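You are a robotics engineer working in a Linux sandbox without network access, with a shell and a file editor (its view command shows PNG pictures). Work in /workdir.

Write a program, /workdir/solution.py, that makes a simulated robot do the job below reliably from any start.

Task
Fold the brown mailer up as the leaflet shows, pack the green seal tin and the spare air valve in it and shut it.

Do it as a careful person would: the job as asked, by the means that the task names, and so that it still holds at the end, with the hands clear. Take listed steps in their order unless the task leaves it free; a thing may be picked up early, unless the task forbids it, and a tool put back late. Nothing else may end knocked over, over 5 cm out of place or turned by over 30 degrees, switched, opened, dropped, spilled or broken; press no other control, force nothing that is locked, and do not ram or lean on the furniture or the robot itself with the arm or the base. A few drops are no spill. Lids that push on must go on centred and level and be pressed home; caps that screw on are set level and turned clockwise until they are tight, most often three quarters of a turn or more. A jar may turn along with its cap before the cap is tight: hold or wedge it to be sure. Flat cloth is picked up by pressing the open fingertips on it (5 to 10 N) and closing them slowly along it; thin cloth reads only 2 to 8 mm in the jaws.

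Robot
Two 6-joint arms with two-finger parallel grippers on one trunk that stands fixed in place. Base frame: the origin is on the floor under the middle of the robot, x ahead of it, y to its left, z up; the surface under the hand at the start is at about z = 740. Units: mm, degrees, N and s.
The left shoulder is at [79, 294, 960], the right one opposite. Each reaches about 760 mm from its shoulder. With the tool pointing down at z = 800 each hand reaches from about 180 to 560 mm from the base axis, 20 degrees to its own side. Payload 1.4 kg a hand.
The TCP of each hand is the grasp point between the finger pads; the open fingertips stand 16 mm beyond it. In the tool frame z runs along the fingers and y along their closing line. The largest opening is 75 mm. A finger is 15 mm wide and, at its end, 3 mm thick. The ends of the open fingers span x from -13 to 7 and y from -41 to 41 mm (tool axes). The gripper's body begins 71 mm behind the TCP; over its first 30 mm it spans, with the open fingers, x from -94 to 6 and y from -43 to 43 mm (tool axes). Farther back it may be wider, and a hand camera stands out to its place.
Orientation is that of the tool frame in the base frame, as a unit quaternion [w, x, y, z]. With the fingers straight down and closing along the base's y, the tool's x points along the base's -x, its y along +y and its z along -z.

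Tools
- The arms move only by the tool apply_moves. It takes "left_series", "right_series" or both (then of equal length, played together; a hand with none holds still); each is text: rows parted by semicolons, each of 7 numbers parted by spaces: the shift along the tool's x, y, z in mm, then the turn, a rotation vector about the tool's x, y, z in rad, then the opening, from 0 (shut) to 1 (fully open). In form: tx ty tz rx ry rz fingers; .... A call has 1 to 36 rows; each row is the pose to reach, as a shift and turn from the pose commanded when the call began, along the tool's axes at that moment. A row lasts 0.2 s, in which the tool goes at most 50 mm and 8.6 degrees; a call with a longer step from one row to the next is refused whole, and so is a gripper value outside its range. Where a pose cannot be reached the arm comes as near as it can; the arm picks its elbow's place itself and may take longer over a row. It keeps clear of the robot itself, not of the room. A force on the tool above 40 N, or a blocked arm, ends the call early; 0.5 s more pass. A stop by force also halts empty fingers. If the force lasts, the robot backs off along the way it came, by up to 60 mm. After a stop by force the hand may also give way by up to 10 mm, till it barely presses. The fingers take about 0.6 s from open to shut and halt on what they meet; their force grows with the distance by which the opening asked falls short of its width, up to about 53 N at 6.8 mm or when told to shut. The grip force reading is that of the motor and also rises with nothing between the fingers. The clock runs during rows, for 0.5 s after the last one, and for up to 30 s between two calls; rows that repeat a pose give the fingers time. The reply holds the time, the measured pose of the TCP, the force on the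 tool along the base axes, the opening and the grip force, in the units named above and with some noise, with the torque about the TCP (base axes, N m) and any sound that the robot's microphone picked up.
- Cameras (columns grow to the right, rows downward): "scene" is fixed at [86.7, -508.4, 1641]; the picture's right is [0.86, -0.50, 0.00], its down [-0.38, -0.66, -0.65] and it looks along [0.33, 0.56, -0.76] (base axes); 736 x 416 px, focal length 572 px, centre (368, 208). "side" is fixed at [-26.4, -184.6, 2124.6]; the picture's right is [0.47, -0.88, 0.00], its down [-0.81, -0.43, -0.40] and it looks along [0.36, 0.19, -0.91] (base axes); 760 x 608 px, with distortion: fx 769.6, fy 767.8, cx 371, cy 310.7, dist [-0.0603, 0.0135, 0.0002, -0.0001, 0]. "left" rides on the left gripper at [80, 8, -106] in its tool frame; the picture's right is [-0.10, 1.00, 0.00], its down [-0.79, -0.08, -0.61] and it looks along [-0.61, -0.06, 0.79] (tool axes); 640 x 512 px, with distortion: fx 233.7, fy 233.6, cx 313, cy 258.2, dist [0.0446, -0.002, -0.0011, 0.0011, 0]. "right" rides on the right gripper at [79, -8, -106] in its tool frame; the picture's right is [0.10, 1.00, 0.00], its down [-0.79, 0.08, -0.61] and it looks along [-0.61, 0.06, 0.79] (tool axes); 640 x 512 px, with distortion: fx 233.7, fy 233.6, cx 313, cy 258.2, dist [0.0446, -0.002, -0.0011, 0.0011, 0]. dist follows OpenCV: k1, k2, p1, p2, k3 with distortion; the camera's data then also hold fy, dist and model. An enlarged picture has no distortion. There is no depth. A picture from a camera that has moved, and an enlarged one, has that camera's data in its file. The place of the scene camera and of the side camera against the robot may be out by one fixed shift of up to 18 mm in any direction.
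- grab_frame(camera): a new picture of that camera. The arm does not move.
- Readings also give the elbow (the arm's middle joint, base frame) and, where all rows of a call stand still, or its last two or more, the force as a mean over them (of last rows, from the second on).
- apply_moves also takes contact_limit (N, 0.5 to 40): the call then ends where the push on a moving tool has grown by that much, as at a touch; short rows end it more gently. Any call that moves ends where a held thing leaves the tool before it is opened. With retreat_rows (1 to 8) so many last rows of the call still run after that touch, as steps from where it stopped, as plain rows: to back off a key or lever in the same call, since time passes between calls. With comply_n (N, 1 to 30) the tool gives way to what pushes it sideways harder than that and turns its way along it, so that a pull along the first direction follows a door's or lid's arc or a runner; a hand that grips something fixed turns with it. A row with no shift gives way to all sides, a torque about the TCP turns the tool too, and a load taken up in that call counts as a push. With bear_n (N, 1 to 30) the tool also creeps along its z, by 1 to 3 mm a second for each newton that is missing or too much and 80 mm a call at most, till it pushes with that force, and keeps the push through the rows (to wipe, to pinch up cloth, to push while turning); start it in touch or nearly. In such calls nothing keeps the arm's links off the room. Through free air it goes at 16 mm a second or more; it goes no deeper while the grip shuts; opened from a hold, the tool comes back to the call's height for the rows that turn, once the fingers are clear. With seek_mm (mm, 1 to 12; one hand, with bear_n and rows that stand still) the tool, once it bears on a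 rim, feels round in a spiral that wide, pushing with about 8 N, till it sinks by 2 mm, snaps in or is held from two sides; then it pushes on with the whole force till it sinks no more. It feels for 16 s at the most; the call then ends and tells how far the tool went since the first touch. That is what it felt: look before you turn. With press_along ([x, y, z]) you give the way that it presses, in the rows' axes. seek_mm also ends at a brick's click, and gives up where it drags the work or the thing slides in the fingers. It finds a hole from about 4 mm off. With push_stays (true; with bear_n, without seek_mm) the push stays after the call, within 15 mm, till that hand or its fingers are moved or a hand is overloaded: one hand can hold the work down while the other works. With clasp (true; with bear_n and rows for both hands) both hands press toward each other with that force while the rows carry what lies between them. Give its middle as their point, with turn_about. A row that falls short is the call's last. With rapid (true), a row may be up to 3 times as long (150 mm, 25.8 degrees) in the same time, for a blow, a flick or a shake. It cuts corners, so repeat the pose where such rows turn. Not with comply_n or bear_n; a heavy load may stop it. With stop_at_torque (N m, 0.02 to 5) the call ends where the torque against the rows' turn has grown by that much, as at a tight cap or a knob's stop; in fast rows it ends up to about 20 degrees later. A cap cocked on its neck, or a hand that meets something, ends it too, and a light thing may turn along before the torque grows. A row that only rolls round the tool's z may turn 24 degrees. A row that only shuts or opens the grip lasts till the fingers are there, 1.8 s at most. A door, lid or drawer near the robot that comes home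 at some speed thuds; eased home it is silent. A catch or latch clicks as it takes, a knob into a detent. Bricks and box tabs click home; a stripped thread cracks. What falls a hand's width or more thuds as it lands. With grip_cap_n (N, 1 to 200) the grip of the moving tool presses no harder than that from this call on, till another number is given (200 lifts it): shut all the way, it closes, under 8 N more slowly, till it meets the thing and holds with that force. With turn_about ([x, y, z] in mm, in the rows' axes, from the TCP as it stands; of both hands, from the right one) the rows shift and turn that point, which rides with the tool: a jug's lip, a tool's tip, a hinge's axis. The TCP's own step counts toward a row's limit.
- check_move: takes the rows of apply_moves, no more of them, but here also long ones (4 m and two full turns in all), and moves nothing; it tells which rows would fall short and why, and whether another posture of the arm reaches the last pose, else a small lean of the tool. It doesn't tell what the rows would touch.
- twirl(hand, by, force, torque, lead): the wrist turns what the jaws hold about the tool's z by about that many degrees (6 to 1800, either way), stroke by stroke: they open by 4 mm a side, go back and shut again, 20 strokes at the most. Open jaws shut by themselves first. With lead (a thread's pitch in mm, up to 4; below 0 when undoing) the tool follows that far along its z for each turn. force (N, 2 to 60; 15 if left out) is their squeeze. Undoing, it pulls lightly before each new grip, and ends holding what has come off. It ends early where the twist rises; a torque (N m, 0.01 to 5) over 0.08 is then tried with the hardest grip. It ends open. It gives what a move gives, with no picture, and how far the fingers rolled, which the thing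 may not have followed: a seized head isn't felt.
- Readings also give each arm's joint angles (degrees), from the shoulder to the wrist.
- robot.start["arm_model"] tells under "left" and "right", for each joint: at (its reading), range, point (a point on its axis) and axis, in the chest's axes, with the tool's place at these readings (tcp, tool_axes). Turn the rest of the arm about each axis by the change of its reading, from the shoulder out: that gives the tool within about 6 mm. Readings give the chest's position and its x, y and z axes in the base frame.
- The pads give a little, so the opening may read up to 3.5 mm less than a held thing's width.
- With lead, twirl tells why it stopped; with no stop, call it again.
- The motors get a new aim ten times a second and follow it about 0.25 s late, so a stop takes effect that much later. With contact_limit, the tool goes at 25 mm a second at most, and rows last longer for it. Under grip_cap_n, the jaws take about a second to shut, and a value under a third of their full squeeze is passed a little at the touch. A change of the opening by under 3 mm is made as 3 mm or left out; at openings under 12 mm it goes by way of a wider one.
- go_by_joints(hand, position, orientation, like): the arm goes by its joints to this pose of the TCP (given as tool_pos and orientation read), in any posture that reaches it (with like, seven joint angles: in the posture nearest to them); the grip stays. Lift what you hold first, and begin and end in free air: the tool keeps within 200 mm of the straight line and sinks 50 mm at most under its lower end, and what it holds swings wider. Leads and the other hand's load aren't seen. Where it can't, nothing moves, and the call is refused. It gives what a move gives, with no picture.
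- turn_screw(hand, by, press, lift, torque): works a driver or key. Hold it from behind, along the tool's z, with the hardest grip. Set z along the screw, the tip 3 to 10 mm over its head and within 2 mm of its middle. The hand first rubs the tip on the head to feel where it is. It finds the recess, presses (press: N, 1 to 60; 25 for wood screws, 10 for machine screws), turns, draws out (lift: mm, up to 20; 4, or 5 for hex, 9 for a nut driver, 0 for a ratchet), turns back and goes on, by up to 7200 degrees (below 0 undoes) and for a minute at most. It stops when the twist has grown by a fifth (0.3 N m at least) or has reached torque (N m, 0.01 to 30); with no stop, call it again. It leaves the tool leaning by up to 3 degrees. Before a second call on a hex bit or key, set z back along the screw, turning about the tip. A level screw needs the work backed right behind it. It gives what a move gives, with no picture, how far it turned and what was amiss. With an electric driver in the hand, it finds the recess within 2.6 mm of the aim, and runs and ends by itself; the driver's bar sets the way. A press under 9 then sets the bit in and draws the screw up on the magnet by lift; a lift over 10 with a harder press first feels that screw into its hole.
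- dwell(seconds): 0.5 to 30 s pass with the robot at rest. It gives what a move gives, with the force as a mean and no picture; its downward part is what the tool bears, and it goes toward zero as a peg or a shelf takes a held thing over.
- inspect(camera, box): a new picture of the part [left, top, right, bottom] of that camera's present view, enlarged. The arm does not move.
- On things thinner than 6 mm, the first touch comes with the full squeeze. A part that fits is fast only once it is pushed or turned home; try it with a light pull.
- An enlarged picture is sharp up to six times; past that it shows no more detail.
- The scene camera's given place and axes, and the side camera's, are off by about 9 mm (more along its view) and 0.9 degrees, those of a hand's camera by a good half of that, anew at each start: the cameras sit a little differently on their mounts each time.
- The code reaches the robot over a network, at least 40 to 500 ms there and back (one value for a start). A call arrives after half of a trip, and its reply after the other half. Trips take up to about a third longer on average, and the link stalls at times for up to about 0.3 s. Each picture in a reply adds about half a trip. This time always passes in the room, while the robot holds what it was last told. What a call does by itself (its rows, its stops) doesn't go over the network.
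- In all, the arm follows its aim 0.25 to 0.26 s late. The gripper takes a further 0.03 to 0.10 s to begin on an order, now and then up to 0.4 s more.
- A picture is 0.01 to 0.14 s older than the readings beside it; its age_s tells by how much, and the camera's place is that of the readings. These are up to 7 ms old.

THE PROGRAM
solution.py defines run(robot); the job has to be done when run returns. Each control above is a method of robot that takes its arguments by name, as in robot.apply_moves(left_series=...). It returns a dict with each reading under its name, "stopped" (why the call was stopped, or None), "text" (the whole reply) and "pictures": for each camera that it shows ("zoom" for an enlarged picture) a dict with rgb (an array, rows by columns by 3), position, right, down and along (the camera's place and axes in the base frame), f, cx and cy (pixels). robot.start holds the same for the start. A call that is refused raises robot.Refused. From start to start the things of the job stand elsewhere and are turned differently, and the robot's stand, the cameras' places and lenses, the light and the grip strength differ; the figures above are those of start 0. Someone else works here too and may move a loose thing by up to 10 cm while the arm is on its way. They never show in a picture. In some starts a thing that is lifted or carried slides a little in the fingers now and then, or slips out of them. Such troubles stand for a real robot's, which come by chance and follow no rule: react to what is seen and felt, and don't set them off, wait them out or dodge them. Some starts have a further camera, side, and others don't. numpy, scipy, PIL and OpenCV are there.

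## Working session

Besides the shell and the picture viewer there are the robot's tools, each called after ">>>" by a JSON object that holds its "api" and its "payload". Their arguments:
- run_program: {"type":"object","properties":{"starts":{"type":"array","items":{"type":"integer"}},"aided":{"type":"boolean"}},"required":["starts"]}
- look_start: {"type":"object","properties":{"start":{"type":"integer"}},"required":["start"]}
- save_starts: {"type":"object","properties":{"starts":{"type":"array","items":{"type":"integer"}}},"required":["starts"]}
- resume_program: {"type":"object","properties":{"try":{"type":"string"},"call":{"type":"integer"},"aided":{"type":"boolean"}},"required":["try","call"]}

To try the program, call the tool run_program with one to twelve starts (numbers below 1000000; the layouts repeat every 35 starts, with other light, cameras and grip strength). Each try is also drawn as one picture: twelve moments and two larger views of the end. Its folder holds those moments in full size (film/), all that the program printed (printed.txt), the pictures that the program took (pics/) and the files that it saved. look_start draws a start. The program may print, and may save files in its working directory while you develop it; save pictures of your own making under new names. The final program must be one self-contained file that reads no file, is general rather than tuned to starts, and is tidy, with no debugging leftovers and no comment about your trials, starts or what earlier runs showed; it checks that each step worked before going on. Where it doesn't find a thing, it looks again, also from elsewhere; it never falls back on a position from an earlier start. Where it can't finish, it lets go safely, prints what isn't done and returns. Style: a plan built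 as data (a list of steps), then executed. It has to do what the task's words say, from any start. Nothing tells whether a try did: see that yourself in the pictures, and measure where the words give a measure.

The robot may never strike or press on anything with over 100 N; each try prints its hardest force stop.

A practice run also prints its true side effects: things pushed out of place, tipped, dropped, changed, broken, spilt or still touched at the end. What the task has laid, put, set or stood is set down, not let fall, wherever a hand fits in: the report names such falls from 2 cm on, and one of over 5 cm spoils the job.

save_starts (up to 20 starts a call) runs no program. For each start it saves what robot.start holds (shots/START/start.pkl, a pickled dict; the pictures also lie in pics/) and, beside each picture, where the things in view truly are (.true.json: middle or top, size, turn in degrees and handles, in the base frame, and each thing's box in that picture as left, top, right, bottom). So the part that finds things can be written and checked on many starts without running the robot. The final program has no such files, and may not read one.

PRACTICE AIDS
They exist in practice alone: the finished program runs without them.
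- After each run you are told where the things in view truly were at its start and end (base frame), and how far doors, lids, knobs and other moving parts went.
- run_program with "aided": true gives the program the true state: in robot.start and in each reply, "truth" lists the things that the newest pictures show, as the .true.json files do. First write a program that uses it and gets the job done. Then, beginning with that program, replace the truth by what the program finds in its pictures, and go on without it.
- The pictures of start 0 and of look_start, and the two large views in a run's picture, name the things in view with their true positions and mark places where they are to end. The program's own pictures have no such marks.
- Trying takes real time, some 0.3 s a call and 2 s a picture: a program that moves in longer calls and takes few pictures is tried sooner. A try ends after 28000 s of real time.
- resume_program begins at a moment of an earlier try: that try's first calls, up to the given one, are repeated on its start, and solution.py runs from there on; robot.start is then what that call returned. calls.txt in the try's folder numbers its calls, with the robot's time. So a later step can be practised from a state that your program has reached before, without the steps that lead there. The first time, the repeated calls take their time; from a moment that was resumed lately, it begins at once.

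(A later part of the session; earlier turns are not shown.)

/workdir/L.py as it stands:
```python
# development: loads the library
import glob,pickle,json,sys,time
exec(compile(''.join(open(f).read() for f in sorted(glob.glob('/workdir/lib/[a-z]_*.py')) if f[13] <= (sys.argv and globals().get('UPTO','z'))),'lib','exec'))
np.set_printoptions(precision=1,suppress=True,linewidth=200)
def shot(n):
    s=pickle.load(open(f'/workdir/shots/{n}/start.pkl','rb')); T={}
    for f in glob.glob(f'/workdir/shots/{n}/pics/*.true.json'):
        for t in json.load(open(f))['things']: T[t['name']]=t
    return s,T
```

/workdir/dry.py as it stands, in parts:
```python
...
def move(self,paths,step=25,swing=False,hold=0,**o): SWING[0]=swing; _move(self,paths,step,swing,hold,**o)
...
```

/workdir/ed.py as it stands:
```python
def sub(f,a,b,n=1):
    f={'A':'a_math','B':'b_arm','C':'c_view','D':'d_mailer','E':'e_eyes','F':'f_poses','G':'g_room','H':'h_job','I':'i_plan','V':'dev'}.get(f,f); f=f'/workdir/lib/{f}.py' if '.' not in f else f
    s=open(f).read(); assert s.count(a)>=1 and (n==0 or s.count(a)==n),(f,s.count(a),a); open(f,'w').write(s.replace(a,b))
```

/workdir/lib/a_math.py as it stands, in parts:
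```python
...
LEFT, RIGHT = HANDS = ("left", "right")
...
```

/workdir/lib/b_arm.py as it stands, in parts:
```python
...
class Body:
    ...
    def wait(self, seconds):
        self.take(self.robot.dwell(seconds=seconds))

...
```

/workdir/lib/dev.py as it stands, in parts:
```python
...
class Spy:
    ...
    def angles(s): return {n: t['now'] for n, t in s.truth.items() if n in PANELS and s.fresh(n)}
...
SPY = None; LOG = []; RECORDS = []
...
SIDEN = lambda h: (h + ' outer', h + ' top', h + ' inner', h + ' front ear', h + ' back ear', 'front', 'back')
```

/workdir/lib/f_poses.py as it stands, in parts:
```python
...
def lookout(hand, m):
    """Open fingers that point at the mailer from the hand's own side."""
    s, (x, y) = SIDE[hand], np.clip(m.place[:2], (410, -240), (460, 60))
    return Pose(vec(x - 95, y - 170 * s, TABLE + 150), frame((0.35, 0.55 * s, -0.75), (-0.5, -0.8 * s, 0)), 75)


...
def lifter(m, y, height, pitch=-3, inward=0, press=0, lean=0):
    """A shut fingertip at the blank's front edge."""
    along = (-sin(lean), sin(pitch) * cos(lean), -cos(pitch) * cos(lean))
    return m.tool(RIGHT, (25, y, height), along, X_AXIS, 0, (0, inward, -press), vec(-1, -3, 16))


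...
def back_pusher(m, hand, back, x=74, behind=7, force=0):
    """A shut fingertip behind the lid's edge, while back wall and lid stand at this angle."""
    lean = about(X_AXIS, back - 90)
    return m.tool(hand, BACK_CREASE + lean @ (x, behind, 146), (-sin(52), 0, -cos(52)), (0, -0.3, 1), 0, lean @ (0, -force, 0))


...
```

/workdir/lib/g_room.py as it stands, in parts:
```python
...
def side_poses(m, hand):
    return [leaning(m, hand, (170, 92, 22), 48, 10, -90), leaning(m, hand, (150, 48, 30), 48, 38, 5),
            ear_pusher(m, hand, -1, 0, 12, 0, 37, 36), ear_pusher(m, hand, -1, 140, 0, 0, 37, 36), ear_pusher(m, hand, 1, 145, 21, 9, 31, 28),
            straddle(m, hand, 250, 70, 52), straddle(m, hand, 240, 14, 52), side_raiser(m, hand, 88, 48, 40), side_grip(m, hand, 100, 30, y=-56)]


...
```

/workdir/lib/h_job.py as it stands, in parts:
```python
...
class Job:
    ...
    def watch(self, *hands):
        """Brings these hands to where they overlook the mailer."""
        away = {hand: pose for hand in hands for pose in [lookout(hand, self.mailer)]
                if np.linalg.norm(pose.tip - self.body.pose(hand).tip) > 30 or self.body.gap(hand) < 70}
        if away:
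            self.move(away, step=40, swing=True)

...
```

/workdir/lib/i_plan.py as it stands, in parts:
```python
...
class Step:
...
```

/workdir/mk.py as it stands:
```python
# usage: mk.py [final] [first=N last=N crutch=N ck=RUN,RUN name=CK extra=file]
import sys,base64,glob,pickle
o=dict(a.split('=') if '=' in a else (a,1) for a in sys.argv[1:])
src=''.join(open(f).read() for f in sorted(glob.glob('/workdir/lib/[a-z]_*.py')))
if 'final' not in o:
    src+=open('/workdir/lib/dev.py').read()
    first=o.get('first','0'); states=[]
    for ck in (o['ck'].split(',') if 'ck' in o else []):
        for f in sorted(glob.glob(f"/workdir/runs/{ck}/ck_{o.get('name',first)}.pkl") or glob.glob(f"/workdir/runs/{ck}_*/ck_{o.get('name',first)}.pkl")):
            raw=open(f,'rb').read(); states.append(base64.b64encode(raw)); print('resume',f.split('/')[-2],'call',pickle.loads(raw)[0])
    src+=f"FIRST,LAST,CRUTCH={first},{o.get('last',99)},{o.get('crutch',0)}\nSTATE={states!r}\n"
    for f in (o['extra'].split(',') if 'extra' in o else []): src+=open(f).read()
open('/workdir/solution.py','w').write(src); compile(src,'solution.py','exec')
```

>>> {"api": "resume_program", "payload": {"try": "084_start17", "call": 261, "aided": true}}

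```text
start 17: the program ran to its end; ended at 576 s after 54 calls; force stops 0; side effects: parcel lid is still touched; parcel right side is still touched; parcel right inner is still touched; picture: runs/085_start17/film.png
truly, at the start (base frame, mm): brown mailer middle [478.0, 32.0, 741.0], turned -171.0 degrees; green seal tin middle [373.0, 213.0, 748.0], turned -3.0 degrees; brown mailer inside top [479.0, 28.0, 743.0], turned -171.0 degrees; spare air valve middle [382.0, -257.0, 749.0], turned 108.0 degrees; brown mailer right front ear middle [355.0, 95.0, 741.0], turned to -0.0 degrees (shut 90.0, open 0.0); brown mailer right lid wing middle [400.0, -144.0, 741.0], turned to 0.0 degrees (shut 90.0, open 0.0); brown mailer right back ear middle [379.0, -64.0, 741.0], turned to 0.0 degrees (shut 90.0, open 0.0); brown mailer front wall middle [466.0, 113.0, 741.0], turned to 0.0 degrees (shut 90.0, open 0.0); brown mailer right inner wall middle [290.0, 3.0, 741.0], turned to -0.0 degrees (shut 90.0, open 0.0); brown mailer right wall top middle [322.0, 8.0, 741.0], turned to -0.0 degrees (shut 90.0, open 0.0); brown mailer right outer wall middle [356.0, 13.0, 741.0], turned to -0.0 degrees (shut 90.0, open 0.0); brown mailer lid middle [503.0, -128.0, 741.0], turned to -0.0 degrees (shut 90.0, open 0.0); brown mailer back wall middle [491.0, -49.0, 741.0], turned to -0.0 degrees (shut 90.0, open 0.0); brown mailer tuck flap middle [515.0, -204.0, 741.0], turned to -0.0 degrees (shut 90.0, open 0.0); brown mailer left front ear middle [577.0, 129.0, 741.0], turned to -0.0 degrees (shut 90.0, open 0.0); brown mailer left outer wall middle [601.0, 51.0, 741.0], turned to -0.0 degrees (shut 90.0, open 0.0)
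truly, at the end (base frame, mm): brown mailer middle [391.0, -14.0, 748.0], turned -78.0 degrees; green seal tin middle [393.0, 300.0, 748.0], turned -5.0 degrees; brown mailer inside top [395.0, -13.0, 750.0], turned -78.0 degrees; spare air valve middle [378.0, -429.0, 749.0], turned 178.0 degrees; brown mailer right front ear middle [376.0, -107.0, 781.0], turned to 89.6 degrees (shut 90.0, open 0.0); brown mailer right inner wall middle [406.0, -92.0, 788.0], turned to 119.6 degrees (shut 90.0, open 0.0); brown mailer right outer wall middle [408.0, -104.0, 783.0], turned to 90.1 degrees (shut 90.0, open 0.0); brown mailer right wall top middle [406.0, -100.0, 815.0], turned to 47.9 degrees (shut 90.0, open 0.0); brown mailer left lid wing middle [440.0, 108.0, 853.0], turned to 0.5 degrees (shut 90.0, open 0.0); brown mailer right back ear middle [450.0, -91.0, 790.0], turned to 89.6 degrees (shut 90.0, open 0.0); brown mailer tuck flap middle [461.0, 9.0, 934.0], turned to 0.5 degrees (shut 90.0, open 0.0); brown mailer lid middle [462.0, 6.0, 858.0], turned to 21.7 degrees (shut 90.0, open 0.0); brown mailer front wall middle [336.0, -24.0, 775.0], turned to 83.6 degrees (shut 90.0, open 0.0); brown mailer back wall middle [452.0, 1.0, 780.0], turned to 65.4 degrees (shut 90.0, open 0.0); brown mailer right lid wing middle [484.0, -96.0, 862.0], turned to 0.2 degrees (shut 90.0, open 0.0); brown mailer left back ear middle [411.0, 89.0, 782.0], turned to 77.5 degrees (shut 90.0, open 0.0)
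truly, parts that move: brown mailer right front ear turns from 90 (shut) to 0 (open) degrees: -0 at the start, -4 to 134 on the way, 89.6 at the end; brown mailer right lid wing turns from 90 (shut) to 0 (open) degrees: 0 at the start, 0 to 0.2 on the way, 0.2 at the end; brown mailer right back ear turns from 90 (shut) to 0 (open) degrees: 0 at the start, -4.5 to 132.4 on the way, 89.6 at the end; brown mailer front wall turns from 90 (shut) to 0 (open) degrees: 0 at the start, -1.1 to 137.6 on the way, 83.6 at the end; brown mailer right inner wall turns from 90 (shut) to 0 (open) degrees: -0 at the start, -0.1 to 123.2 on the way, 119.6 at the end; brown mailer right wall top turns from 90 (shut) to 0 (open) degrees: -0 at the start, -0.1 to 68.7 on the way, 47.9 at the end; brown mailer right outer wall turns from 90 (shut) to 0 (open) degrees: -0 at the start, -2.3 to 90.5 on the way, 90.1 at the end; brown mailer lid turns from 90 (shut) to 0 (open) degrees: -0 at the start, -1 to 34.6 on the way, 21.7 at the end
DONE 575s
```

```bash
cd /workdir; cat runs/085_start17/log.txt | cut -c1-230
```

```text
 261  507 == 11 roll the right side in and lock it
 267  519  loc roll_side:1522 [416 -11 -90] err [-3.1 -0.8  0.6] front=91 LFE=86 LO=37 LBE=78 back=69 RI=26 RFE=90 RT=63 RBE=94 RO=90  mis 0.01 0.3s 
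 272  526    square_walls:1861: l [-40 -50  33] F[0 0 8] g2 r [ 86 -12  33] F[ 3 -5  7] g21 RO=89 RT=59 RI=102 RBE=89 front=91 back=68 lid=-1
 274  528    square_walls:1862: l [-40 -50  33] F[0 1 6] g2 r [ 92 -12  32] F[-1  0 13] g8 RO=90 RT=58 RI=121 RBE=90 front=91 back=68 lid=-1
 279  536    square_walls:1865: l [-170  -99  151] F[1 2 0] g75 r [ 91 -12  32] F[ 0 -1 12] g8 RO=90 RT=57 RI=122 RBE=90 front=91 back=67 lid=-1
 281  536  loc square_walls:1865 [415 -11 -89] err [-2.4 -0.3  0.3] front=91 LFE=86 back=67(-1) RI=122(-93) RFE=90 RT=57(+10) RBE=90 RO=90  mis 0.02 0.3s 
 283  543    square_walls:1867: l [-149  134  129] F[ 0 -7  1] g0 r [ 92 -13  32] F[ 0 -2 10] g8 RO=90 RT=57 RI=122 RBE=90 front=91 back=66 lid=-1
 285  545    square_walls:1868: l [-73 132 130] F[ 1 10 -2] g0 r [ 92 -13  32] F[-1 -1 11] g8 RO=90 RT=57 RI=122 RBE=90 front=91 back=66 lid=-1
 287  547    square_walls:1869: l [-72 133 130] F[ 1 11 -2] g0 r [ 91 -13  30] F[0 0 8] g16 RO=90 RT=48 RI=121 RBE=90 front=85 back=66 lid=-1
 289  549    square_walls:1871: l [-73 114 136] F[-1 10 -3] g0 r [ 91 -13  30] F[ 0 -1  7] g16 RO=90 RT=49 RI=120 RBE=90 front=85 back=66 lid=3
 291  550    square_walls:1871: l [-74  94 146] F[-3 10 -2] g0 r [ 91 -13  30] F[ 0 -1  7] g16 RO=90 RT=50 RI=120 RBE=90 front=85 back=66 lid=10
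 293  552    square_walls:1871: l [-75  69 151] F[-3 10 -2] g0 r [ 91 -14  30] F[ 1 -1  7] g16 RO=90 RT=50 RI=121 RBE=90 front=85 back=66 lid=20
 295  554    square_walls:1871: l [-75  42 150] F[-3  9 -2] g0 r [ 88 -15  29] F[ 0 -1  7] g16 RO=90 RT=50 RI=121 RBE=90 front=85 back=66 lid=27
 297  556    click_side:1877: l [-73  43 150] F[-1  8 -2] g0 r [ 88 -16  30] F[ 3 -6  1] g8 RO=90 RT=57 RI=123 RBE=90 front=85 back=66 lid=31
 299  558    click_side:1878: l [-73  43 151] F[ 0  7 -2] g0 r [ 88 -16  30] F[-2  1  3] g9 RO=90 RT=57 RI=122 RBE=90 front=85 back=66 lid=31
 301  560    click_side:1881: l [-74  43 150] F[ 0  6 -2] g0 r [ 88 -16  26] F[ 3 -6 14] g10 RO=90 RT=57 RI=122 RBE=90 front=85 back=66 lid=34
 303  562    click_side:1881: l [-74  43 150] F[-1  6 -2] g0 r [ 89 -17  22] F[ 1 -4 23] g10 RO=90 RT=57 RI=121 RBE=90 front=85 back=66 lid=34
 305  565    click_side:1884: l [-74  41 150] F[-1  5 -2] g0 r [ 88 -16  31] F[ 0 -1 -4] g20 RO=90 RT=48 RI=120 RBE=90 front=84 back=66 lid=21
 307  567    click_side:1877: l [-74  42 150] F[ 0  4 -1] g0 r [ 88 -18  31] F[-1  0 -3] g8 RO=90 RT=56 RI=123 RBE=90 front=84 back=66 lid=29
 309  569    click_side:1878: l [-73  42 151] F[ 0  5 -1] g0 r [ 89 -18  31] F[ 0  0 -5] g9 RO=90 RT=57 RI=122 RBE=90 front=84 back=66 lid=29
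 311  571    click_side:1881: l [-74  42 151] F[ 0  4 -2] g0 r [ 92 -22  23] F[-1 -3 14] g9 RO=90 RT=58 RI=122 RBE=90 front=84 back=65 lid=27
 313  573    click_side:1881: l [-74  42 150] F[ 1  5 -1] g0 r [ 91 -20  18] F[ 2 -2 18] g9 RO=90 RT=58 RI=122 RBE=90 front=84 back=65 lid=35
 315  575    click_side:1884: l [-74  41 150] F[ 0  4 -1] g0 r [ 89 -18  30] F[ 0  1 -5] g20 RO=90 RT=48 RI=120 RBE=90 front=84 back=65 lid=22
 315  575 PRINT DONE 575s
```

```bash
cd /workdir; ls runs/084_start17 | head -30; cat > x/tr5.py <<'EOF'
TRACE={'raise_front'}; TRACE_PIC='left'; TRACE_NAMES=('front','back','lid')
EOF
python3 mk.py first=5 last=6 crutch=1 ck=075_start17 extra=x/tr5.py
```

```text
calls.txt
ck_10.pkl
ck_11.pkl
ck_5.pkl
ck_6.pkl
ck_7.pkl
ck_8.pkl
ck_9.pkl
film
film.png
locates.pkl
log.txt
pics
printed.txt
solution.py
resume 075_start17 call 167
```

>>> {"api": "resume_program", "payload": {"try": "075_start17", "call": 167, "aided": true}}

```text
start 17: the program ran to its end; ended at 351 s after 27 calls; force stops 0; side effects: parcel front is still touched; picture: runs/086_start17/film.png
truly, at the start (base frame, mm): brown mailer middle [478.0, 32.0, 741.0], turned -171.0 degrees; green seal tin middle [373.0, 213.0, 748.0], turned -3.0 degrees; brown mailer inside top [479.0, 28.0, 743.0], turned -171.0 degrees; spare air valve middle [382.0, -257.0, 749.0], turned 108.0 degrees; brown mailer right front ear middle [355.0, 95.0, 741.0], turned to -0.0 degrees (shut 90.0, open 0.0); brown mailer right lid wing middle [400.0, -144.0, 741.0], turned to 0.0 degrees (shut 90.0, open 0.0); brown mailer right back ear middle [379.0, -64.0, 741.0], turned to 0.0 degrees (shut 90.0, open 0.0); brown mailer front wall middle [466.0, 113.0, 741.0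], turned to 0.0 degrees (shut 90.0, open 0.0); brown mailer right inner wall middle [290.0, 3.0, 741.0], turned to -0.0 degrees (shut 90.0, open 0.0); brown mailer right wall top middle [322.0, 8.0, 741.0], turned to -0.0 degrees (shut 90.0, open 0.0); brown mailer right outer wall middle [356.0, 13.0, 741.0], turned to -0.0 degrees (shut 90.0, open 0.0); brown mailer lid middle [503.0, -128.0, 741.0], turned to -0.0 degrees (shut 90.0, open 0.0); brown mailer back wall middle [491.0, -49.0, 741.0], turned to -0.0 degrees (shut 90.0, open 0.0); brown mailer tuck flap middle [515.0, -204.0, 741.0], turned to -0.0 degrees (shut 90.0, open 0.0); brown mailer left front ear middle [577.0, 129.0, 741.0], turned to -0.0 degrees (shut 90.0, open 0.0); brown mailer left outer wall middle [601.0, 51.0, 741.0], turned to -0.0 degrees (shut 90.0, open 0.0)
truly, at the end (base frame, mm): brown mailer middle [407.0, -129.0, 742.0], turned -90.0 degrees; green seal tin middle [393.0, 300.0, 748.0], turned -5.0 degrees; brown mailer inside top [411.0, -129.0, 743.0], turned -90.0 degrees; spare air valve middle [378.0, -429.0, 749.0], turned 178.0 degrees; brown mailer front wall middle [357.0, -130.0, 772.0], turned to 91.6 degrees (shut 90.0, open 0.0); brown mailer right front ear middle [357.0, -242.0, 771.0], turned to -1.2 degrees (shut 90.0, open 0.0); brown mailer right outer wall middle [408.0, -253.0, 742.0], turned to 0.6 degrees (shut 90.0, open 0.0); brown mailer back wall middle [473.0, -129.0, 769.0], turned to 63.0 degrees (shut 90.0, open 0.0); brown mailer right wall top middle [408.0, -287.0, 742.0], turned to -0.1 degrees (shut 90.0, open 0.0); brown mailer right back ear middle [473.0, -241.0, 767.0], turned to 0.0 degrees (shut 90.0, open 0.0); brown mailer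 left front ear middle [356.0, -17.0, 771.0], turned to -1.2 degrees (shut 90.0, open 0.0); brown mailer right inner wall middle [408.0, -320.0, 742.0], turned to -0.1 degrees (shut 90.0, open 0.0); brown mailer lid middle [510.0, -129.0, 840.0], turned to -0.7 degrees (shut 90.0, open 0.0); brown mailer right lid wing middle [510.0, -233.0, 840.0], turned to 0.3 degrees (shut 90.0, open 0.0); brown mailer left outer wall middle [407.0, -5.0, 742.0], turned to 0.8 degrees (shut 90.0, open 0.0); brown mailer left inner wall middle [406.0, 62.0, 743.0], turned to 0.0 degrees (shut 90.0, open 0.0)
truly, parts that move: brown mailer right front ear turns from 90 (shut) to 0 (open) degrees: -0 at the start, -3.3 to -0 on the way, -1.2 at the end; brown mailer right lid wing turns from 90 (shut) to 0 (open) degrees: 0 at the start, 0 to 0.3 on the way, 0.3 at the end; brown mailer right back ear turns from 90 (shut) to 0 (open) degrees: 0 at the start, -4.4 to 0.1 on the way, 0 at the end; brown mailer front wall turns from 90 (shut) to 0 (open) degrees: 0 at the start, -1.1 to 137.1 on the way, 91.6 at the end; brown mailer right inner wall turns from 90 (shut) to 0 (open) degrees: -0 at the start, -0.1 to -0 on the way, -0.1 at the end; brown mailer right wall top turns from 90 (shut) to 0 (open) degrees: -0 at the start, -0.1 to -0 on the way, -0.1 at the end; brown mailer right outer wall turns from 90 (shut) to 0 (open) degrees: -0 at the start, -2.3 to 0.8 on the way, 0.6 at the end; brown mailer lid turns from 90 (shut) to 0 (open) degrees: -0 at the start, -0.7 to 11.5 on the way, -0.7 at the end
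DONE 350s
```

```bash
cd /workdir; cat runs/086_start17/log.txt | cut -c1-230; ls runs/086_start17/pics | tail -20
```

```text
 167  296 == 5 raise the front wall
 169  296  loc raise_front:1417 [ 403  -46 -174] err [-2.6 -0.4  0.7] back=80(-1)  mis 0.01 0.3s 
 171  301    raise_front:1423: l [  67 -174  154] F[-3  1  0] g75 r [ 40   7 203] F[ 5  4 -3] g50 front=-1 back=80 lid=1
 173  303    raise_front:1424: l [  67 -174  154] F[-2  1  0] g75 r [ 42  22 136] F[1 0 2] g50 front=-1 back=80 lid=1
 179  310    raise_front:1426: l [  67 -174  154] F[-2  2  0] g75 r [ 40  28 135] F[-6 -5  3] g2 front=-1 back=79 lid=1
 181  313    raise_front:1428: l [  67 -174  154] F[-1  1  0] g75 r [ 36 170  74] F[ 0 -1  8] g2 front=5 back=139 lid=12
 184  328    raise_front:1430: l [  66 -174  155] F[-1  1  0] g75 r [ 39 -43  36] F[ 0 -1  4] g2 front=87 back=71 lid=1
 186  331    raise_front:1432: l [  66 -174  155] F[0 1 0] g75 r [ 36 -22  23] F[-1  3 11] g2 front=137 back=58 lid=-1
 189  343    raise_front:1434: l [  66 -174  155] F[-1  1  0] g75 r [ 37 -52  35] F[2 2 7] g2 front=90 back=62 lid=-1
 191  343  loc raise_front:1436 [ 407  -46 -174] err [-3.9 -0.8  0.5] front=90 back=62(-0)  mis 0.01 0.3s 
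 194  350  loc carry:1079 [ 407 -129  -90] err [ 0.  -1.4  0.8] front=92 back=63  mis 0.01 0.2s 
 194  350 PRINT DONE 350s
208_left.json
208_left.png
214_left.json
214_left.png
217_left.json
217_left.png
220_left.json
220_left.png
223_left.json
223_left.png
226_left.json
226_left.png
227_left.json
227_left.png
228_right.json
228_right.png
231_left.json
231_left.png
232_right.json
232_right.png
```

```bash
cd /workdir; cat > /tmp/e.py <<'EOF'
from ed import sub
sub('H','''np.linspace(tipped, 152, 7)[1:]]}, step=15)
        self.body.wait(8)
''','''np.linspace(tipped, 155, 7)[1:]]}, step=15)
        self.move({LEFT: flattener(m, 110)}, step=30, swing=True)
        self.move({LEFT: [flattener(m, 42), flattener(m, 25, 6)]}, step=10)
        self.body.wait(6)
        self.move({LEFT: [flattener(m, 110), lookout(LEFT, m)]}, step=30)
''')
sub('F','''def front_grip(''','''def flattener(m, height, press=0):
    """A shut fingertip over the back wall, to press the base down on it."""
    return lifter(m, 92, height, 12, press=press, lean=15)


def front_grip(''')
sub('G','front_grip(m, RIGHT, 152, tipped=152)','front_grip(m, RIGHT, 155, tipped=155)')
EOF
PYTHONPATH=. python3 /tmp/e.py; ONLY="leaf J hands trunk table" python3 dry.py 5 6 17 8 2 18
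```

```text
layout 17 edge 249.0 {'tin': (array([373., 213.]), -3.0), 'valve': (array([ 382., -257.]), 108.0)} (array([633., 244., 740.]), -6)
   time 214
layout 8 edge 150.0 {'tin': (array([231., 227.]), -59.0), 'valve': (array([ 278., -334.]), -161.0)} (array([435., 130., 740.]), -9)
   5 raise_front:1438 hands 23 carriage-j5 row 24/25
   5 raise_front:1442 hands 23 carriage-j5 row 8/9
   5 carry:1081<raise_front:1446 hands 20 carriage-j5 row 0/21
   time 218
layout 2 edge 156.0 {'tin': (array([331., 299.]), -179.0), 'valve': (array([ 314., -303.]), 92.0)} (array([500., 126., 740.]), 5)
   time 216
layout 18 edge 192.0 {'tin': (array([311., 140.]), -163.0), 'valve': (array([ 452., -477.]), -10.0)} (array([538., 102., 740.]), -1)
   time 227
```

```bash
cd /workdir; cat > /tmp/e.py <<'EOF'
from ed import sub
sub('H','m.angles.update(front=90, back=60)','m.angles.update(front=90, back=78)')
sub('H','80, "back": 72})','80, "back": 82})')
sub('H','''        m.angles["back"] = 80
        self.watch(hand)''','''        m.angles["back"] = 88
        self.watch(hand)''')
EOF
PYTHONPATH=. python3 /tmp/e.py; python3 dry.py 6 12 17 | cut -c1-200; cat > x/tr.py <<'EOF'
TRACE={'roll_side','click_side'}; TRACE_PIC='left'; TRACE_NAMES=(*SIDEN(RIGHT)[:3],*SIDEN(LEFT)[:3],'front','back')
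EOF
python3 mk.py first=5 last=13 crutch=1 ck=075_start17,075_start2,075_start4 extra=x/tr.py
```

```text
layout 17 edge 249.0 {'tin': (array([373., 213.]), -3.0), 'valve': (array([ 382., -257.]), 108.0)} (array([633., 244., 740.]), -6)
   6 fold_ears:1468 lpanel 4 body-left wing; llid 4 body-left wing row 21/22
   6 fold_ears:1469 llid 4 carriage-left wing row 7/8; lpanel 4 carriage-left wing
   6 fold_ears:1471 hands 21 finger-carriage row 34/35
   8 fold_ears:1469 rlid 1 carriage-right wing row 7/8; rpanel 1 carriage-right wing
   8 fold_ears:1471 hands 21 carriage-finger row 34/35
   10 erect_back:1513 rlid -1 finger-right wing row 3/6
   10 erect_back:1515 rlid -1 finger-lid row 1/10
   11 roll_side:1527<lock_side:1562 rpanel 0 carriage-right inner
   11 roll_side:1528<lock_side:1562 rlid 5 finger-right wing row 9/10; rpanel -0 carriage-right inner
   11 click_side:1541<lock_side:1563 hands 22 finger-body row 2/3
   11 click_side:1543<lock_side:1563 hands 22 finger-body row 1/4
   11 click_side:1544<lock_side:1563 hands 22 finger-body row 1/4
   11 click_side:1547<lock_side:1563 hands 23 carriage-body row 0/3
   11 click_side:1549<lock_side:1563 hands 22 finger-body row 1/4
   11 hold_side:1143<lock_side:1566 hands 17 carriage-carriage row 0/1
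   11 hold_side:1145<lock_side:1566 hands 22 finger-body row 1/4
   11 hold_side:1147<lock_side:1566 hands 22 finger-body row 1/2
   11 release_front:1130<lock_side:1568 hands 22 finger-body row 1/2
   11 release_front:1131<lock_side:1568 hands 22 finger-body row 1/2
   11 release_front:1132<lock_side:1568 hands 22 finger-body row 0/5
   time 387
resume 075_start17 call 167
resume 075_start2 call 151
resume 075_start4 call 157
```

>>> {"api": "resume_program", "payload": {"try": "075_start17", "call": 167, "aided": true}}

```text
start 17: the program ran to its end; ended at 605 s after 158 calls; force stops 0; side effects: none; picture: runs/087_start17/film.png
truly, at the start (base frame, mm): brown mailer middle [478.0, 32.0, 741.0], turned -171.0 degrees; green seal tin middle [373.0, 213.0, 748.0], turned -3.0 degrees; brown mailer inside top [479.0, 28.0, 743.0], turned -171.0 degrees; spare air valve middle [382.0, -257.0, 749.0], turned 108.0 degrees; brown mailer right front ear middle [355.0, 95.0, 741.0], turned to -0.0 degrees (shut 90.0, open 0.0); brown mailer right lid wing middle [400.0, -144.0, 741.0], turned to 0.0 degrees (shut 90.0, open 0.0); brown mailer right back ear middle [379.0, -64.0, 741.0], turned to 0.0 degrees (shut 90.0, open 0.0); brown mailer front wall middle [466.0, 113.0, 741.0], turned to 0.0 degrees (shut 90.0, open 0.0); brown mailer right inner wall middle [290.0, 3.0, 741.0], turned to -0.0 degrees (shut 90.0, open 0.0); brown mailer right wall top middle [322.0, 8.0, 741.0], turned to -0.0 degrees (shut 90.0, open 0.0); brown mailer right outer wall middle [356.0, 13.0, 741.0], turned to -0.0 degrees (shut 90.0, open 0.0); brown mailer lid middle [503.0, -128.0, 741.0], turned to -0.0 degrees (shut 90.0, open 0.0); brown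 mailer back wall middle [491.0, -49.0, 741.0], turned to -0.0 degrees (shut 90.0, open 0.0); brown mailer tuck flap middle [515.0, -204.0, 741.0], turned to -0.0 degrees (shut 90.0, open 0.0); brown mailer left front ear middle [577.0, 129.0, 741.0], turned to -0.0 degrees (shut 90.0, open 0.0); brown mailer left outer wall middle [601.0, 51.0, 741.0], turned to -0.0 degrees (shut 90.0, open 0.0)
truly, at the end (base frame, mm): brown mailer middle [415.0, -10.0, 741.0], turned -91.0 degrees; green seal tin middle [393.0, 300.0, 748.0], turned -5.0 degrees; brown mailer inside top [419.0, -10.0, 743.0], turned -91.0 degrees; spare air valve middle [378.0, -429.0, 749.0], turned 178.0 degrees; brown mailer left front ear middle [383.0, 83.0, 774.0], turned to 82.7 degrees (shut 90.0, open 0.0); brown mailer front wall middle [359.0, -9.0, 771.0], turned to 81.3 degrees (shut 90.0, open 0.0); brown mailer left outer wall middle [417.0, 109.0, 758.0], turned to 32.2 degrees (shut 90.0, open 0.0); brown mailer left wall top middle [417.0, 138.0, 776.0], turned to 1.2 degrees (shut 90.0, open 0.0); brown mailer left back ear middle [451.0, 84.0, 774.0], turned to 78.0 degrees (shut 90.0, open 0.0); brown mailer left lid wing middle [485.0, 94.0, 851.0], turned to 0.4 degrees (shut 90.0, open 0.0); brown mailer left inner wall middle [417.0, 165.0, 795.0], turned to 1.3 degrees (shut 90.0, open 0.0); brown mailer right wall top middle [414.0, -141.0, 793.0], turned to 39.6 degrees (shut 90.0, open 0.0); brown mailer right inner wall middle [415.0, -113.0, 806.0], turned to 69.6 degrees (shut 90.0, open 0.0); brown mailer lid middle [484.0, -11.0, 851.0], turned to 1.2 degrees (shut 90.0, open 0.0); brown mailer right lid wing middle [483.0, -115.0, 851.0], turned to 0.1 degrees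 (shut 90.0, open 0.0); brown mailer back wall middle [472.0, -10.0, 772.0], turned to 80.5 degrees (shut 90.0, open 0.0)
truly, parts that move: brown mailer right front ear turns from 90 (shut) to 0 (open) degrees: -0 at the start, -3.6 to 134.6 on the way, 79.4 at the end; brown mailer right lid wing turns from 90 (shut) to 0 (open) degrees: 0 at the start, 0 to 0.1 on the way, 0.1 at the end; brown mailer right back ear turns from 90 (shut) to 0 (open) degrees: 0 at the start, -6.2 to 134.9 on the way, 78.8 at the end; brown mailer front wall turns from 90 (shut) to 0 (open) degrees: 0 at the start, -1.1 to 137.4 on the way, 81.3 at the end; brown mailer right inner wall turns from 90 (shut) to 0 (open) degrees: -0 at the start, -0.2 to 116.7 on the way, 69.6 at the end; brown mailer right wall top turns from 90 (shut) to 0 (open) degrees: -0 at the start, -0.2 to 75.5 on the way, 39.6 at the end; brown mailer right outer wall turns from 90 (shut) to 0 (open) degrees: -0 at the start, -2.2 to 90.4 on the way, 51.2 at the end; brown mailer lid turns from 90 (shut) to 0 (open) degrees: -0 at the start, -1 to 14 on the way, 1.2 at the end
roll the right side in and lock it: the side wall's tab has not clicked
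NOT DONE 11 roll the right side in and lock it
```

```bash
cd /workdir; cat runs/087_start17/log.txt | cut -c1-230
```

```text
 167  296 == 5 raise the front wall
 169  296  loc raise_front:1422 [ 403  -46 -174] err [-2.6 -0.4  0.7] back=80(-1)  mis 0.01 0.3s 
 187  350  loc raise_front:1444 [ 407  -46 -175] err [-2.9 -0.4  1. ] front=90 back=62(-0)  mis 0.01 0.3s 
 190  356  loc carry:1084 [ 408 -131  -90] err [-0.2 -1.4  0.8] front=92 back=64  mis 0.01 0.2s 
 190  356 == 6 fold the left ears in
 202  395  loc fold_ears:1477 [ 405 -129  -88] err [-0.3 -1.6  0.6] front=93 back=68(-1) LFE=83(+11) LBE=78(+12)  mis 0.01 0.4s BAD
 202  395 == 7 crease the left side
 216  421  loc crease_side:1503 [ 419 -131  -90] err [-1.8 -0.9  0.6] front=90 back=68(-1) LFE=86  mis 0.01 0.4s 
 216  421 == 8 fold the right ears in
 219  426  loc carry:1084 [416 -11 -91] err [-2.4 -0.5  0.9] front=91 back=69 LFE=86  mis 0.01 0.2s 
 225  433  loc hold_front:1111 [415 -13 -91] err [-1.2  0.4  1. ] LFE=83 LO=41 LBE=78  mis 0.02 0.4s 
 235  445  loc hold_front:1121 [419 -14 -90] err [-2.2  0.4  0.8] front=89 back=69 LFE=84 LO=41 LBE=78  mis 0.00 0.3s 
 247  484  loc fold_ears:1477 [414 -16 -92] err [-0.9  1.2  0.8] RFE=77(+3) front=90 RBE=77(+4) back=69(-1) LFE=84 LO=38 LBE=78  mis 0.00 0.4s 
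 247  484 == 9 crease the right side
 263  513  loc crease_side:1503 [418  -9 -90] err [-1.5 -0.6  1.2] RFE=84 front=89 back=69(-1) LFE=84 LO=38 LBE=78  mis 0.01 0.4s 
 263  513 == 10 stand the back wall upright
 271  536  loc erect_back:1518 [417 -10 -90] err [-1.5 -0.4  0.5] RFE=82 front=90 RBE=77 back=83(+1) LFE=83 LO=32 LBE=78  mis 0.01 0.3s 
 271  536 == 11 roll the right side in and lock it
 273  541    roll_side:1525: l [-40 -52  33] F[-1  0  9] g2 r [249 -36 164] F[-4 -5 -1] g0 RO=83 RT=1 RI=1 LO=32 LT=1 LI=1 front=90 back=83
 275  544    roll_side:1526: l [-40 -52  33] F[1 0 8] g2 r [196 -23  27] F[2 1 3] g0 RO=28 RT=1 RI=1 LO=32 LT=1 LI=1 front=90 back=83
 277  548    roll_side:1527: l [-40 -52  33] F[0 0 8] g2 r [113 -20  81] F[ 1  5 -2] g40 RO=87 RT=3 RI=2 LO=32 LT=1 LI=1 front=90 back=78
 279  551    roll_side:1528: l [-40 -52  33] F[0 1 9] g2 r [ 79 -21  50] F[1 0 5] g49 RO=90 RT=55 RI=40 LO=32 LT=1 LI=1 front=90 back=78
 281  551  loc roll_side:1530 [417 -10 -90] err [-3.3  0.3  0.3] RFE=90 RO=90 RT=55(+11) front=90 RBE=92 RI=40(-11) back=78 LFE=83 LO=32 LBE=78  mis 0.02 0.3s 
 283  554    roll_side:1532: l [-39 -50  33] F[1 0 9] g2 r [ 82 -19  44] F[-1  2  0] g44 RO=90 RT=69 RI=49 LO=32 LT=1 LI=1 front=90 back=79
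 285  556    roll_side:1532: l [-39 -50  33] F[1 1 8] g2 r [ 82 -18  42] F[-1 -1 -1] g36 RO=89 RT=76 RI=54 LO=32 LT=1 LI=1 front=90 back=79
 287  558    roll_side:1532: l [-39 -51  33] F[1 1 9] g2 r [ 86 -18  35] F[ 2 -5  5] g22 RO=89 RT=72 RI=87 LO=32 LT=1 LI=1 front=90 back=79
 289  560    click_side:1541: l [-39 -51  33] F[ 1  1 10] g2 r [ 87 -14  30] F[ 3 -5  4] g22 RO=89 RT=71 RI=93 LO=32 LT=1 LI=1 front=90 back=79
 291  562    click_side:1543: l [-39 -51  33] F[0 0 8] g2 r [ 90 -15  30] F[ 1 -2  4] g9 RO=90 RT=69 RI=111 LO=32 LT=1 LI=1 front=90 back=80
 293  564    click_side:1544: l [-39 -51  33] F[0 1 9] g2 r [ 90 -15  30] F[ 1 -1  4] g9 RO=90 RT=67 RI=113 LO=32 LT=1 LI=1 front=90 back=80
 295  566    click_side:1547: l [-39 -50  33] F[-1  0  8] g2 r [ 92 -14  27] F[ 1 -3 22] g9 RO=90 RT=67 RI=112 LO=32 LT=1 LI=1 front=90 back=81
 297  569    click_side:1547: l [-39 -51  33] F[0 1 8] g2 r [ 93 -15  18] F[ 1 -3 16] g9 RO=90 RT=70 RI=110 LO=32 LT=1 LI=1 front=90 back=81
 299  571    click_side:1553: l [-39 -51  33] F[0 1 7] g2 r [ 88 -13  30] F[-1  0 -4] g20 RO=89 RT=62 RI=104 LO=32 LT=1 LI=1 front=90 back=81
 301  573    click_side:1543: l [-39 -51  33] F[0 1 9] g2 r [ 90 -14  30] F[-3  5  0] g8 RO=90 RT=65 RI=115 LO=32 LT=1 LI=1 front=90 back=81
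 303  575    click_side:1544: l [-39 -51  33] F[0 1 8] g2 r [ 91 -13  30] F[-4  4  0] g9 RO=90 RT=65 RI=115 LO=32 LT=1 LI=1 front=90 back=81
 305  577    click_side:1547: l [-39 -51  33] F[1 0 8] g2 r [ 92 -14  27] F[ 0 -3 21] g9 RO=90 RT=65 RI=114 LO=32 LT=1 LI=1 front=90 back=81
 307  579    click_side:1547: l [-39 -51  33] F[1 1 7] g2 r [ 95 -17  21] F[ 1 -6 30] g9 RO=90 RT=69 RI=111 LO=32 LT=1 LI=1 front=90 back=81
 309  582    click_side:1553: l [-39 -51  33] F[-1  1  9] g2 r [ 89 -13  30] F[-1  0 -5] g20 RO=89 RT=62 RI=106 LO=32 LT=1 LI=1 front=90 back=81
 311  584    click_side:1543: l [-39 -51  33] F[-1 -1  9] g2 r [ 90 -14  30] F[-4  5 -1] g8 RO=90 RT=63 RI=117 LO=32 LT=1 LI=1 front=90 back=81
 313  586    click_side:1544: l [-39 -51  33] F[1 1 9] g2 r [ 91 -14  30] F[-3  4  0] g9 RO=90 RT=63 RI=117 LO=32 LT=1 LI=1 front=90 back=81
 315  588    click_side:1547: l [-39 -51  33] F[1 1 8] g2 r [ 92 -15  27] F[ 1 -3 22] g9 RO=90 RT=63 RI=116 LO=32 LT=1 LI=1 front=90 back=81
 317  590    click_side:1547: l [-39 -51  33] F[0 1 7] g2 r [ 95 -17  21] F[ 1 -9 30] g9 RO=90 RT=64 RI=115 LO=32 LT=1 LI=1 front=90 back=81
 319  592    click_side:1553: l [-39 -52  33] F[0 1 9] g2 r [ 90 -15  30] F[-3  3 -4] g20 RO=89 RT=61 RI=108 LO=32 LT=1 LI=1 front=90 back=81
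 321  598    click_side:1554: l [-39 -52  33] F[0 1 8] g2 r [152 -14  94] F[-1  0 -3] g70 RO=51 RT=40 RI=70 LO=32 LT=1 LI=1 front=90 back=80
 321  598 PRINT roll the right side in and lock it: the side wall's tab has not clicked
 325  605 PRINT NOT DONE 11 roll the right side in and lock it
```

```bash
cd /workdir; cat > /tmp/e.py <<'EOF'
from ed import sub
sub('H','m.angles.update(front=90, back=78)','m.angles.update(front=90, back=62)')
sub('H','80, "back": 82})','80})')
sub('H','np.linspace(start, 97, 5)]','np.linspace(start, 113, 6)]')
sub('H','''[back_pusher(m, hand, 76), back_pusher(m, hand, 76, 150)]''','''[back_pusher(m, hand, 100), back_pusher(m, hand, 84), back_pusher(m, hand, 84, 150)]''')
sub('H','''        m.angles["back"] = 88''','''        m.angles["back"] = 92''')
sub('I','''    Step("stand the back wall upright", Job.erect_back, (RIGHT,)),
''','')
sub('I','''    Step("fold the left ears in"''','''    Step("stand the back wall upright", Job.erect_back, (LEFT,)),
    Step("fold the left ears in"''')
sub('G','''{LEFT: side_poses(m, LEFT), RIGHT''','''{LEFT: side_poses(m, LEFT) + [back_pusher(m, LEFT, 62, x, 25) for x in (74, 150)], RIGHT''')
sub('G','''
            lambda m: {RIGHT: side_poses(m, RIGHT) + [back_pusher(m, RIGHT, 66, x, 25) for x in (74, 150)], LEFT''',''' lambda m: {RIGHT: side_poses(m, RIGHT), LEFT''')
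EOF
PYTHONPATH=. python3 /tmp/e.py; python3 dry.py 6 11 17 8 | cut -c1-200; cat > x/tr.py <<'EOF'
TRACE={'roll_side','click_side','erect_back','fold_ears'}; TRACE_PIC='scene'; TRACE_NAMES=(*SIDEN(RIGHT)[:5],*SIDEN(LEFT)[:5],'front','back','lid','left wing','right wing')
_st=st
def st(tag,*names,pic=None):
    if pic: SPY.grab_frame(camera=pic)
    _st(tag,*[n for n in names if n in SPY.truth and abs(SPY.truth[n]['now'])>2.5])
EOF
python3 mk.py first=6 last=13 crutch=1 ck=087_start17 extra=x/tr.py
```

```text
layout 17 edge 249.0 {'tin': (array([373., 213.]), -3.0), 'valve': (array([ 382., -257.]), 108.0)} (array([633., 244., 740.]), -6)
   6 erect_back:1510 lswing 4 finger-left wing row 19/22; llid 4 finger-left wing row 19/22
   6 erect_back:1512 llid -1 finger-left wing row 2/17
   6 watch:983<erect_back:1516 lswing 10 finger-left wing row 1/22
   7 fold_ears:1468 llid -0 carriage-left wing row 7/8; lpanel -0 carriage-left wing
   7 fold_ears:1470 llid -1 body-left wing row 34/35; lpanel -1 body-left wing; hands 21 finger-carriage row 34/35
   9 fold_ears:1468 rlid 0 carriage-right wing row 7/8; rpanel 0 carriage-right wing
   9 fold_ears:1470 rlid 0 body-right wing row 34/35; rpanel 0 body-right wing; hands 21 carriage-finger row 34/35
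   time 361
layout 8 edge 150.0 {'tin': (array([231., 227.]), -59.0), 'valve': (array([ 278., -334.]), -161.0)} (array([435., 130., 740.]), -9)
   6 erect_back:1510 lswing 3 finger-left wing row 19/22; llid 3 finger-left wing row 19/22; lleaf 11 
   6 erect_back:1511 lJ 1 J6 row 4/5
   6 erect_back:1512 lJ -9 J6 row 16/17; llid -1 finger-left wing row 2/17
   6 erect_back:1514 lJ -7 J6 row 1/12
   6 watch:983<erect_back:1516 lswing 9 finger-left wing row 3/22
   7 fold_ears:1468 llid -0 carriage-left wing row 7/8; lpanel -0 carriage-left wing
   7 fold_ears:1470 llid -1 body-left wing row 34/35; lpanel -1 body-left wing; hands 21 finger-carriage row 34/35
   9 fold_ears:1468 rlid 0 carriage-right wing row 7/8; rpanel 0 carriage-right wing
   9 fold_ears:1470 rlid 0 body-right wing row 34/35; rpanel 0 body-right wing; hands 21 carriage-finger row 34/35
   time 366
resume 087_start17 call 190
```

>>> {"api": "resume_program", "payload": {"try": "087_start17", "call": 190, "aided": true}}

```text
start 17: the program ran to its end; ended at 617 s after 156 calls; force stops 0; side effects: none; picture: runs/088_start17/film.png
truly, at the start (base frame, mm): brown mailer middle [478.0, 32.0, 741.0], turned -171.0 degrees; green seal tin middle [373.0, 213.0, 748.0], turned -3.0 degrees; brown mailer inside top [479.0, 28.0, 743.0], turned -171.0 degrees; spare air valve middle [382.0, -257.0, 749.0], turned 108.0 degrees; brown mailer right front ear middle [355.0, 95.0, 741.0], turned to -0.0 degrees (shut 90.0, open 0.0); brown mailer right lid wing middle [400.0, -144.0, 741.0], turned to 0.0 degrees (shut 90.0, open 0.0); brown mailer right back ear middle [379.0, -64.0, 741.0], turned to 0.0 degrees (shut 90.0, open 0.0); brown mailer front wall middle [466.0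, 113.0, 741.0], turned to 0.0 degrees (shut 90.0, open 0.0); brown mailer right inner wall middle [290.0, 3.0, 741.0], turned to -0.0 degrees (shut 90.0, open 0.0); brown mailer right wall top middle [322.0, 8.0, 741.0], turned to -0.0 degrees (shut 90.0, open 0.0); brown mailer right outer wall middle [356.0, 13.0, 741.0], turned to -0.0 degrees (shut 90.0, open 0.0); brown mailer lid middle [503.0, -128.0, 741.0], turned to -0.0 degrees (shut 90.0, open 0.0); brown mailer back wall middle [491.0, -49.0, 741.0], turned to -0.0 degrees (shut 90.0, open 0.0); brown mailer tuck flap middle [515.0, -204.0, 741.0], turned to -0.0 degrees (shut 90.0, open 0.0); brown mailer left front ear middle [577.0, 129.0, 741.0], turned to -0.0 degrees (shut 90.0, open 0.0); brown mailer left outer wall middle [601.0, 51.0, 741.0], turned to -0.0 degrees (shut 90.0, open 0.0)
truly, at the end (base frame, mm): brown mailer middle [416.0, -10.0, 741.0], turned -91.0 degrees; green seal tin middle [393.0, 300.0, 748.0], turned -5.0 degrees; brown mailer inside top [420.0, -10.0, 743.0], turned -91.0 degrees; spare air valve middle [378.0, -429.0, 749.0], turned 178.0 degrees; brown mailer left front ear middle [384.0, 81.0, 774.0], turned to 87.3 degrees (shut 90.0, open 0.0); brown mailer front wall middle [360.0, -9.0, 771.0], turned to 81.3 degrees (shut 90.0, open 0.0); brown mailer left wall top middle [419.0, 134.0, 782.0], turned to 1.2 degrees (shut 90.0, open 0.0); brown mailer left outer wall middle [418.0, 107.0, 761.0], turned to 38.5 degrees (shut 90.0, open 0.0); brown mailer left inner wall middle [419.0, 159.0, 803.0], turned to 1.3 degrees (shut 90.0, open 0.0); brown mailer left back ear middle [461.0, 84.0, 777.0], turned to 77.4 degrees (shut 90.0, open 0.0); brown mailer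 right wall top middle [413.0, -142.0, 793.0], turned to 35.4 degrees (shut 90.0, open 0.0); brown mailer right inner wall middle [414.0, -114.0, 806.0], turned to 73.7 degrees (shut 90.0, open 0.0); brown mailer left lid wing middle [515.0, 92.0, 843.0], turned to 0.4 degrees (shut 90.0, open 0.0); brown mailer lid middle [513.0, -12.0, 843.0], turned to -0.9 degrees (shut 90.0, open 0.0); brown mailer back wall middle [480.0, -11.0, 770.0], turned to 66.1 degrees (shut 90.0, open 0.0); brown mailer right front ear middle [380.0, -103.0, 774.0], turned to 79.5 degrees (shut 90.0, open 0.0)
truly, parts that move: brown mailer right front ear turns from 90 (shut) to 0 (open) degrees: -0 at the start, -3.6 to 134.3 on the way, 79.5 at the end; brown mailer right lid wing turns from 90 (shut) to 0 (open) degrees: 0 at the start, 0 to 0.1 on the way, 0.1 at the end; brown mailer right back ear turns from 90 (shut) to 0 (open) degrees: 0 at the start, -6.2 to 137 on the way, 78.6 at the end; brown mailer front wall turns from 90 (shut) to 0 (open) degrees: 0 at the start, -1.1 to 137.4 on the way, 81.3 at the end; brown mailer right inner wall turns from 90 (shut) to 0 (open) degrees: -0 at the start, -0.1 to 123.6 on the way, 73.7 at the end; brown mailer right wall top turns from 90 (shut) to 0 (open) degrees: -0 at the start, -0.1 to 69.1 on the way, 35.4 at the end; brown mailer right outer wall turns from 90 (shut) to 0 (open) degrees: -0 at the start, -2.2 to 90.5 on the way, 51.6 at the end; brown mailer lid turns from 90 (shut) to 0 (open) degrees: -0 at the start, -3 to 14 on the way, -0.9 at the end
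roll the right side in and lock it: the side wall's tab has not clicked
NOT DONE 11 roll the right side in and lock it
```

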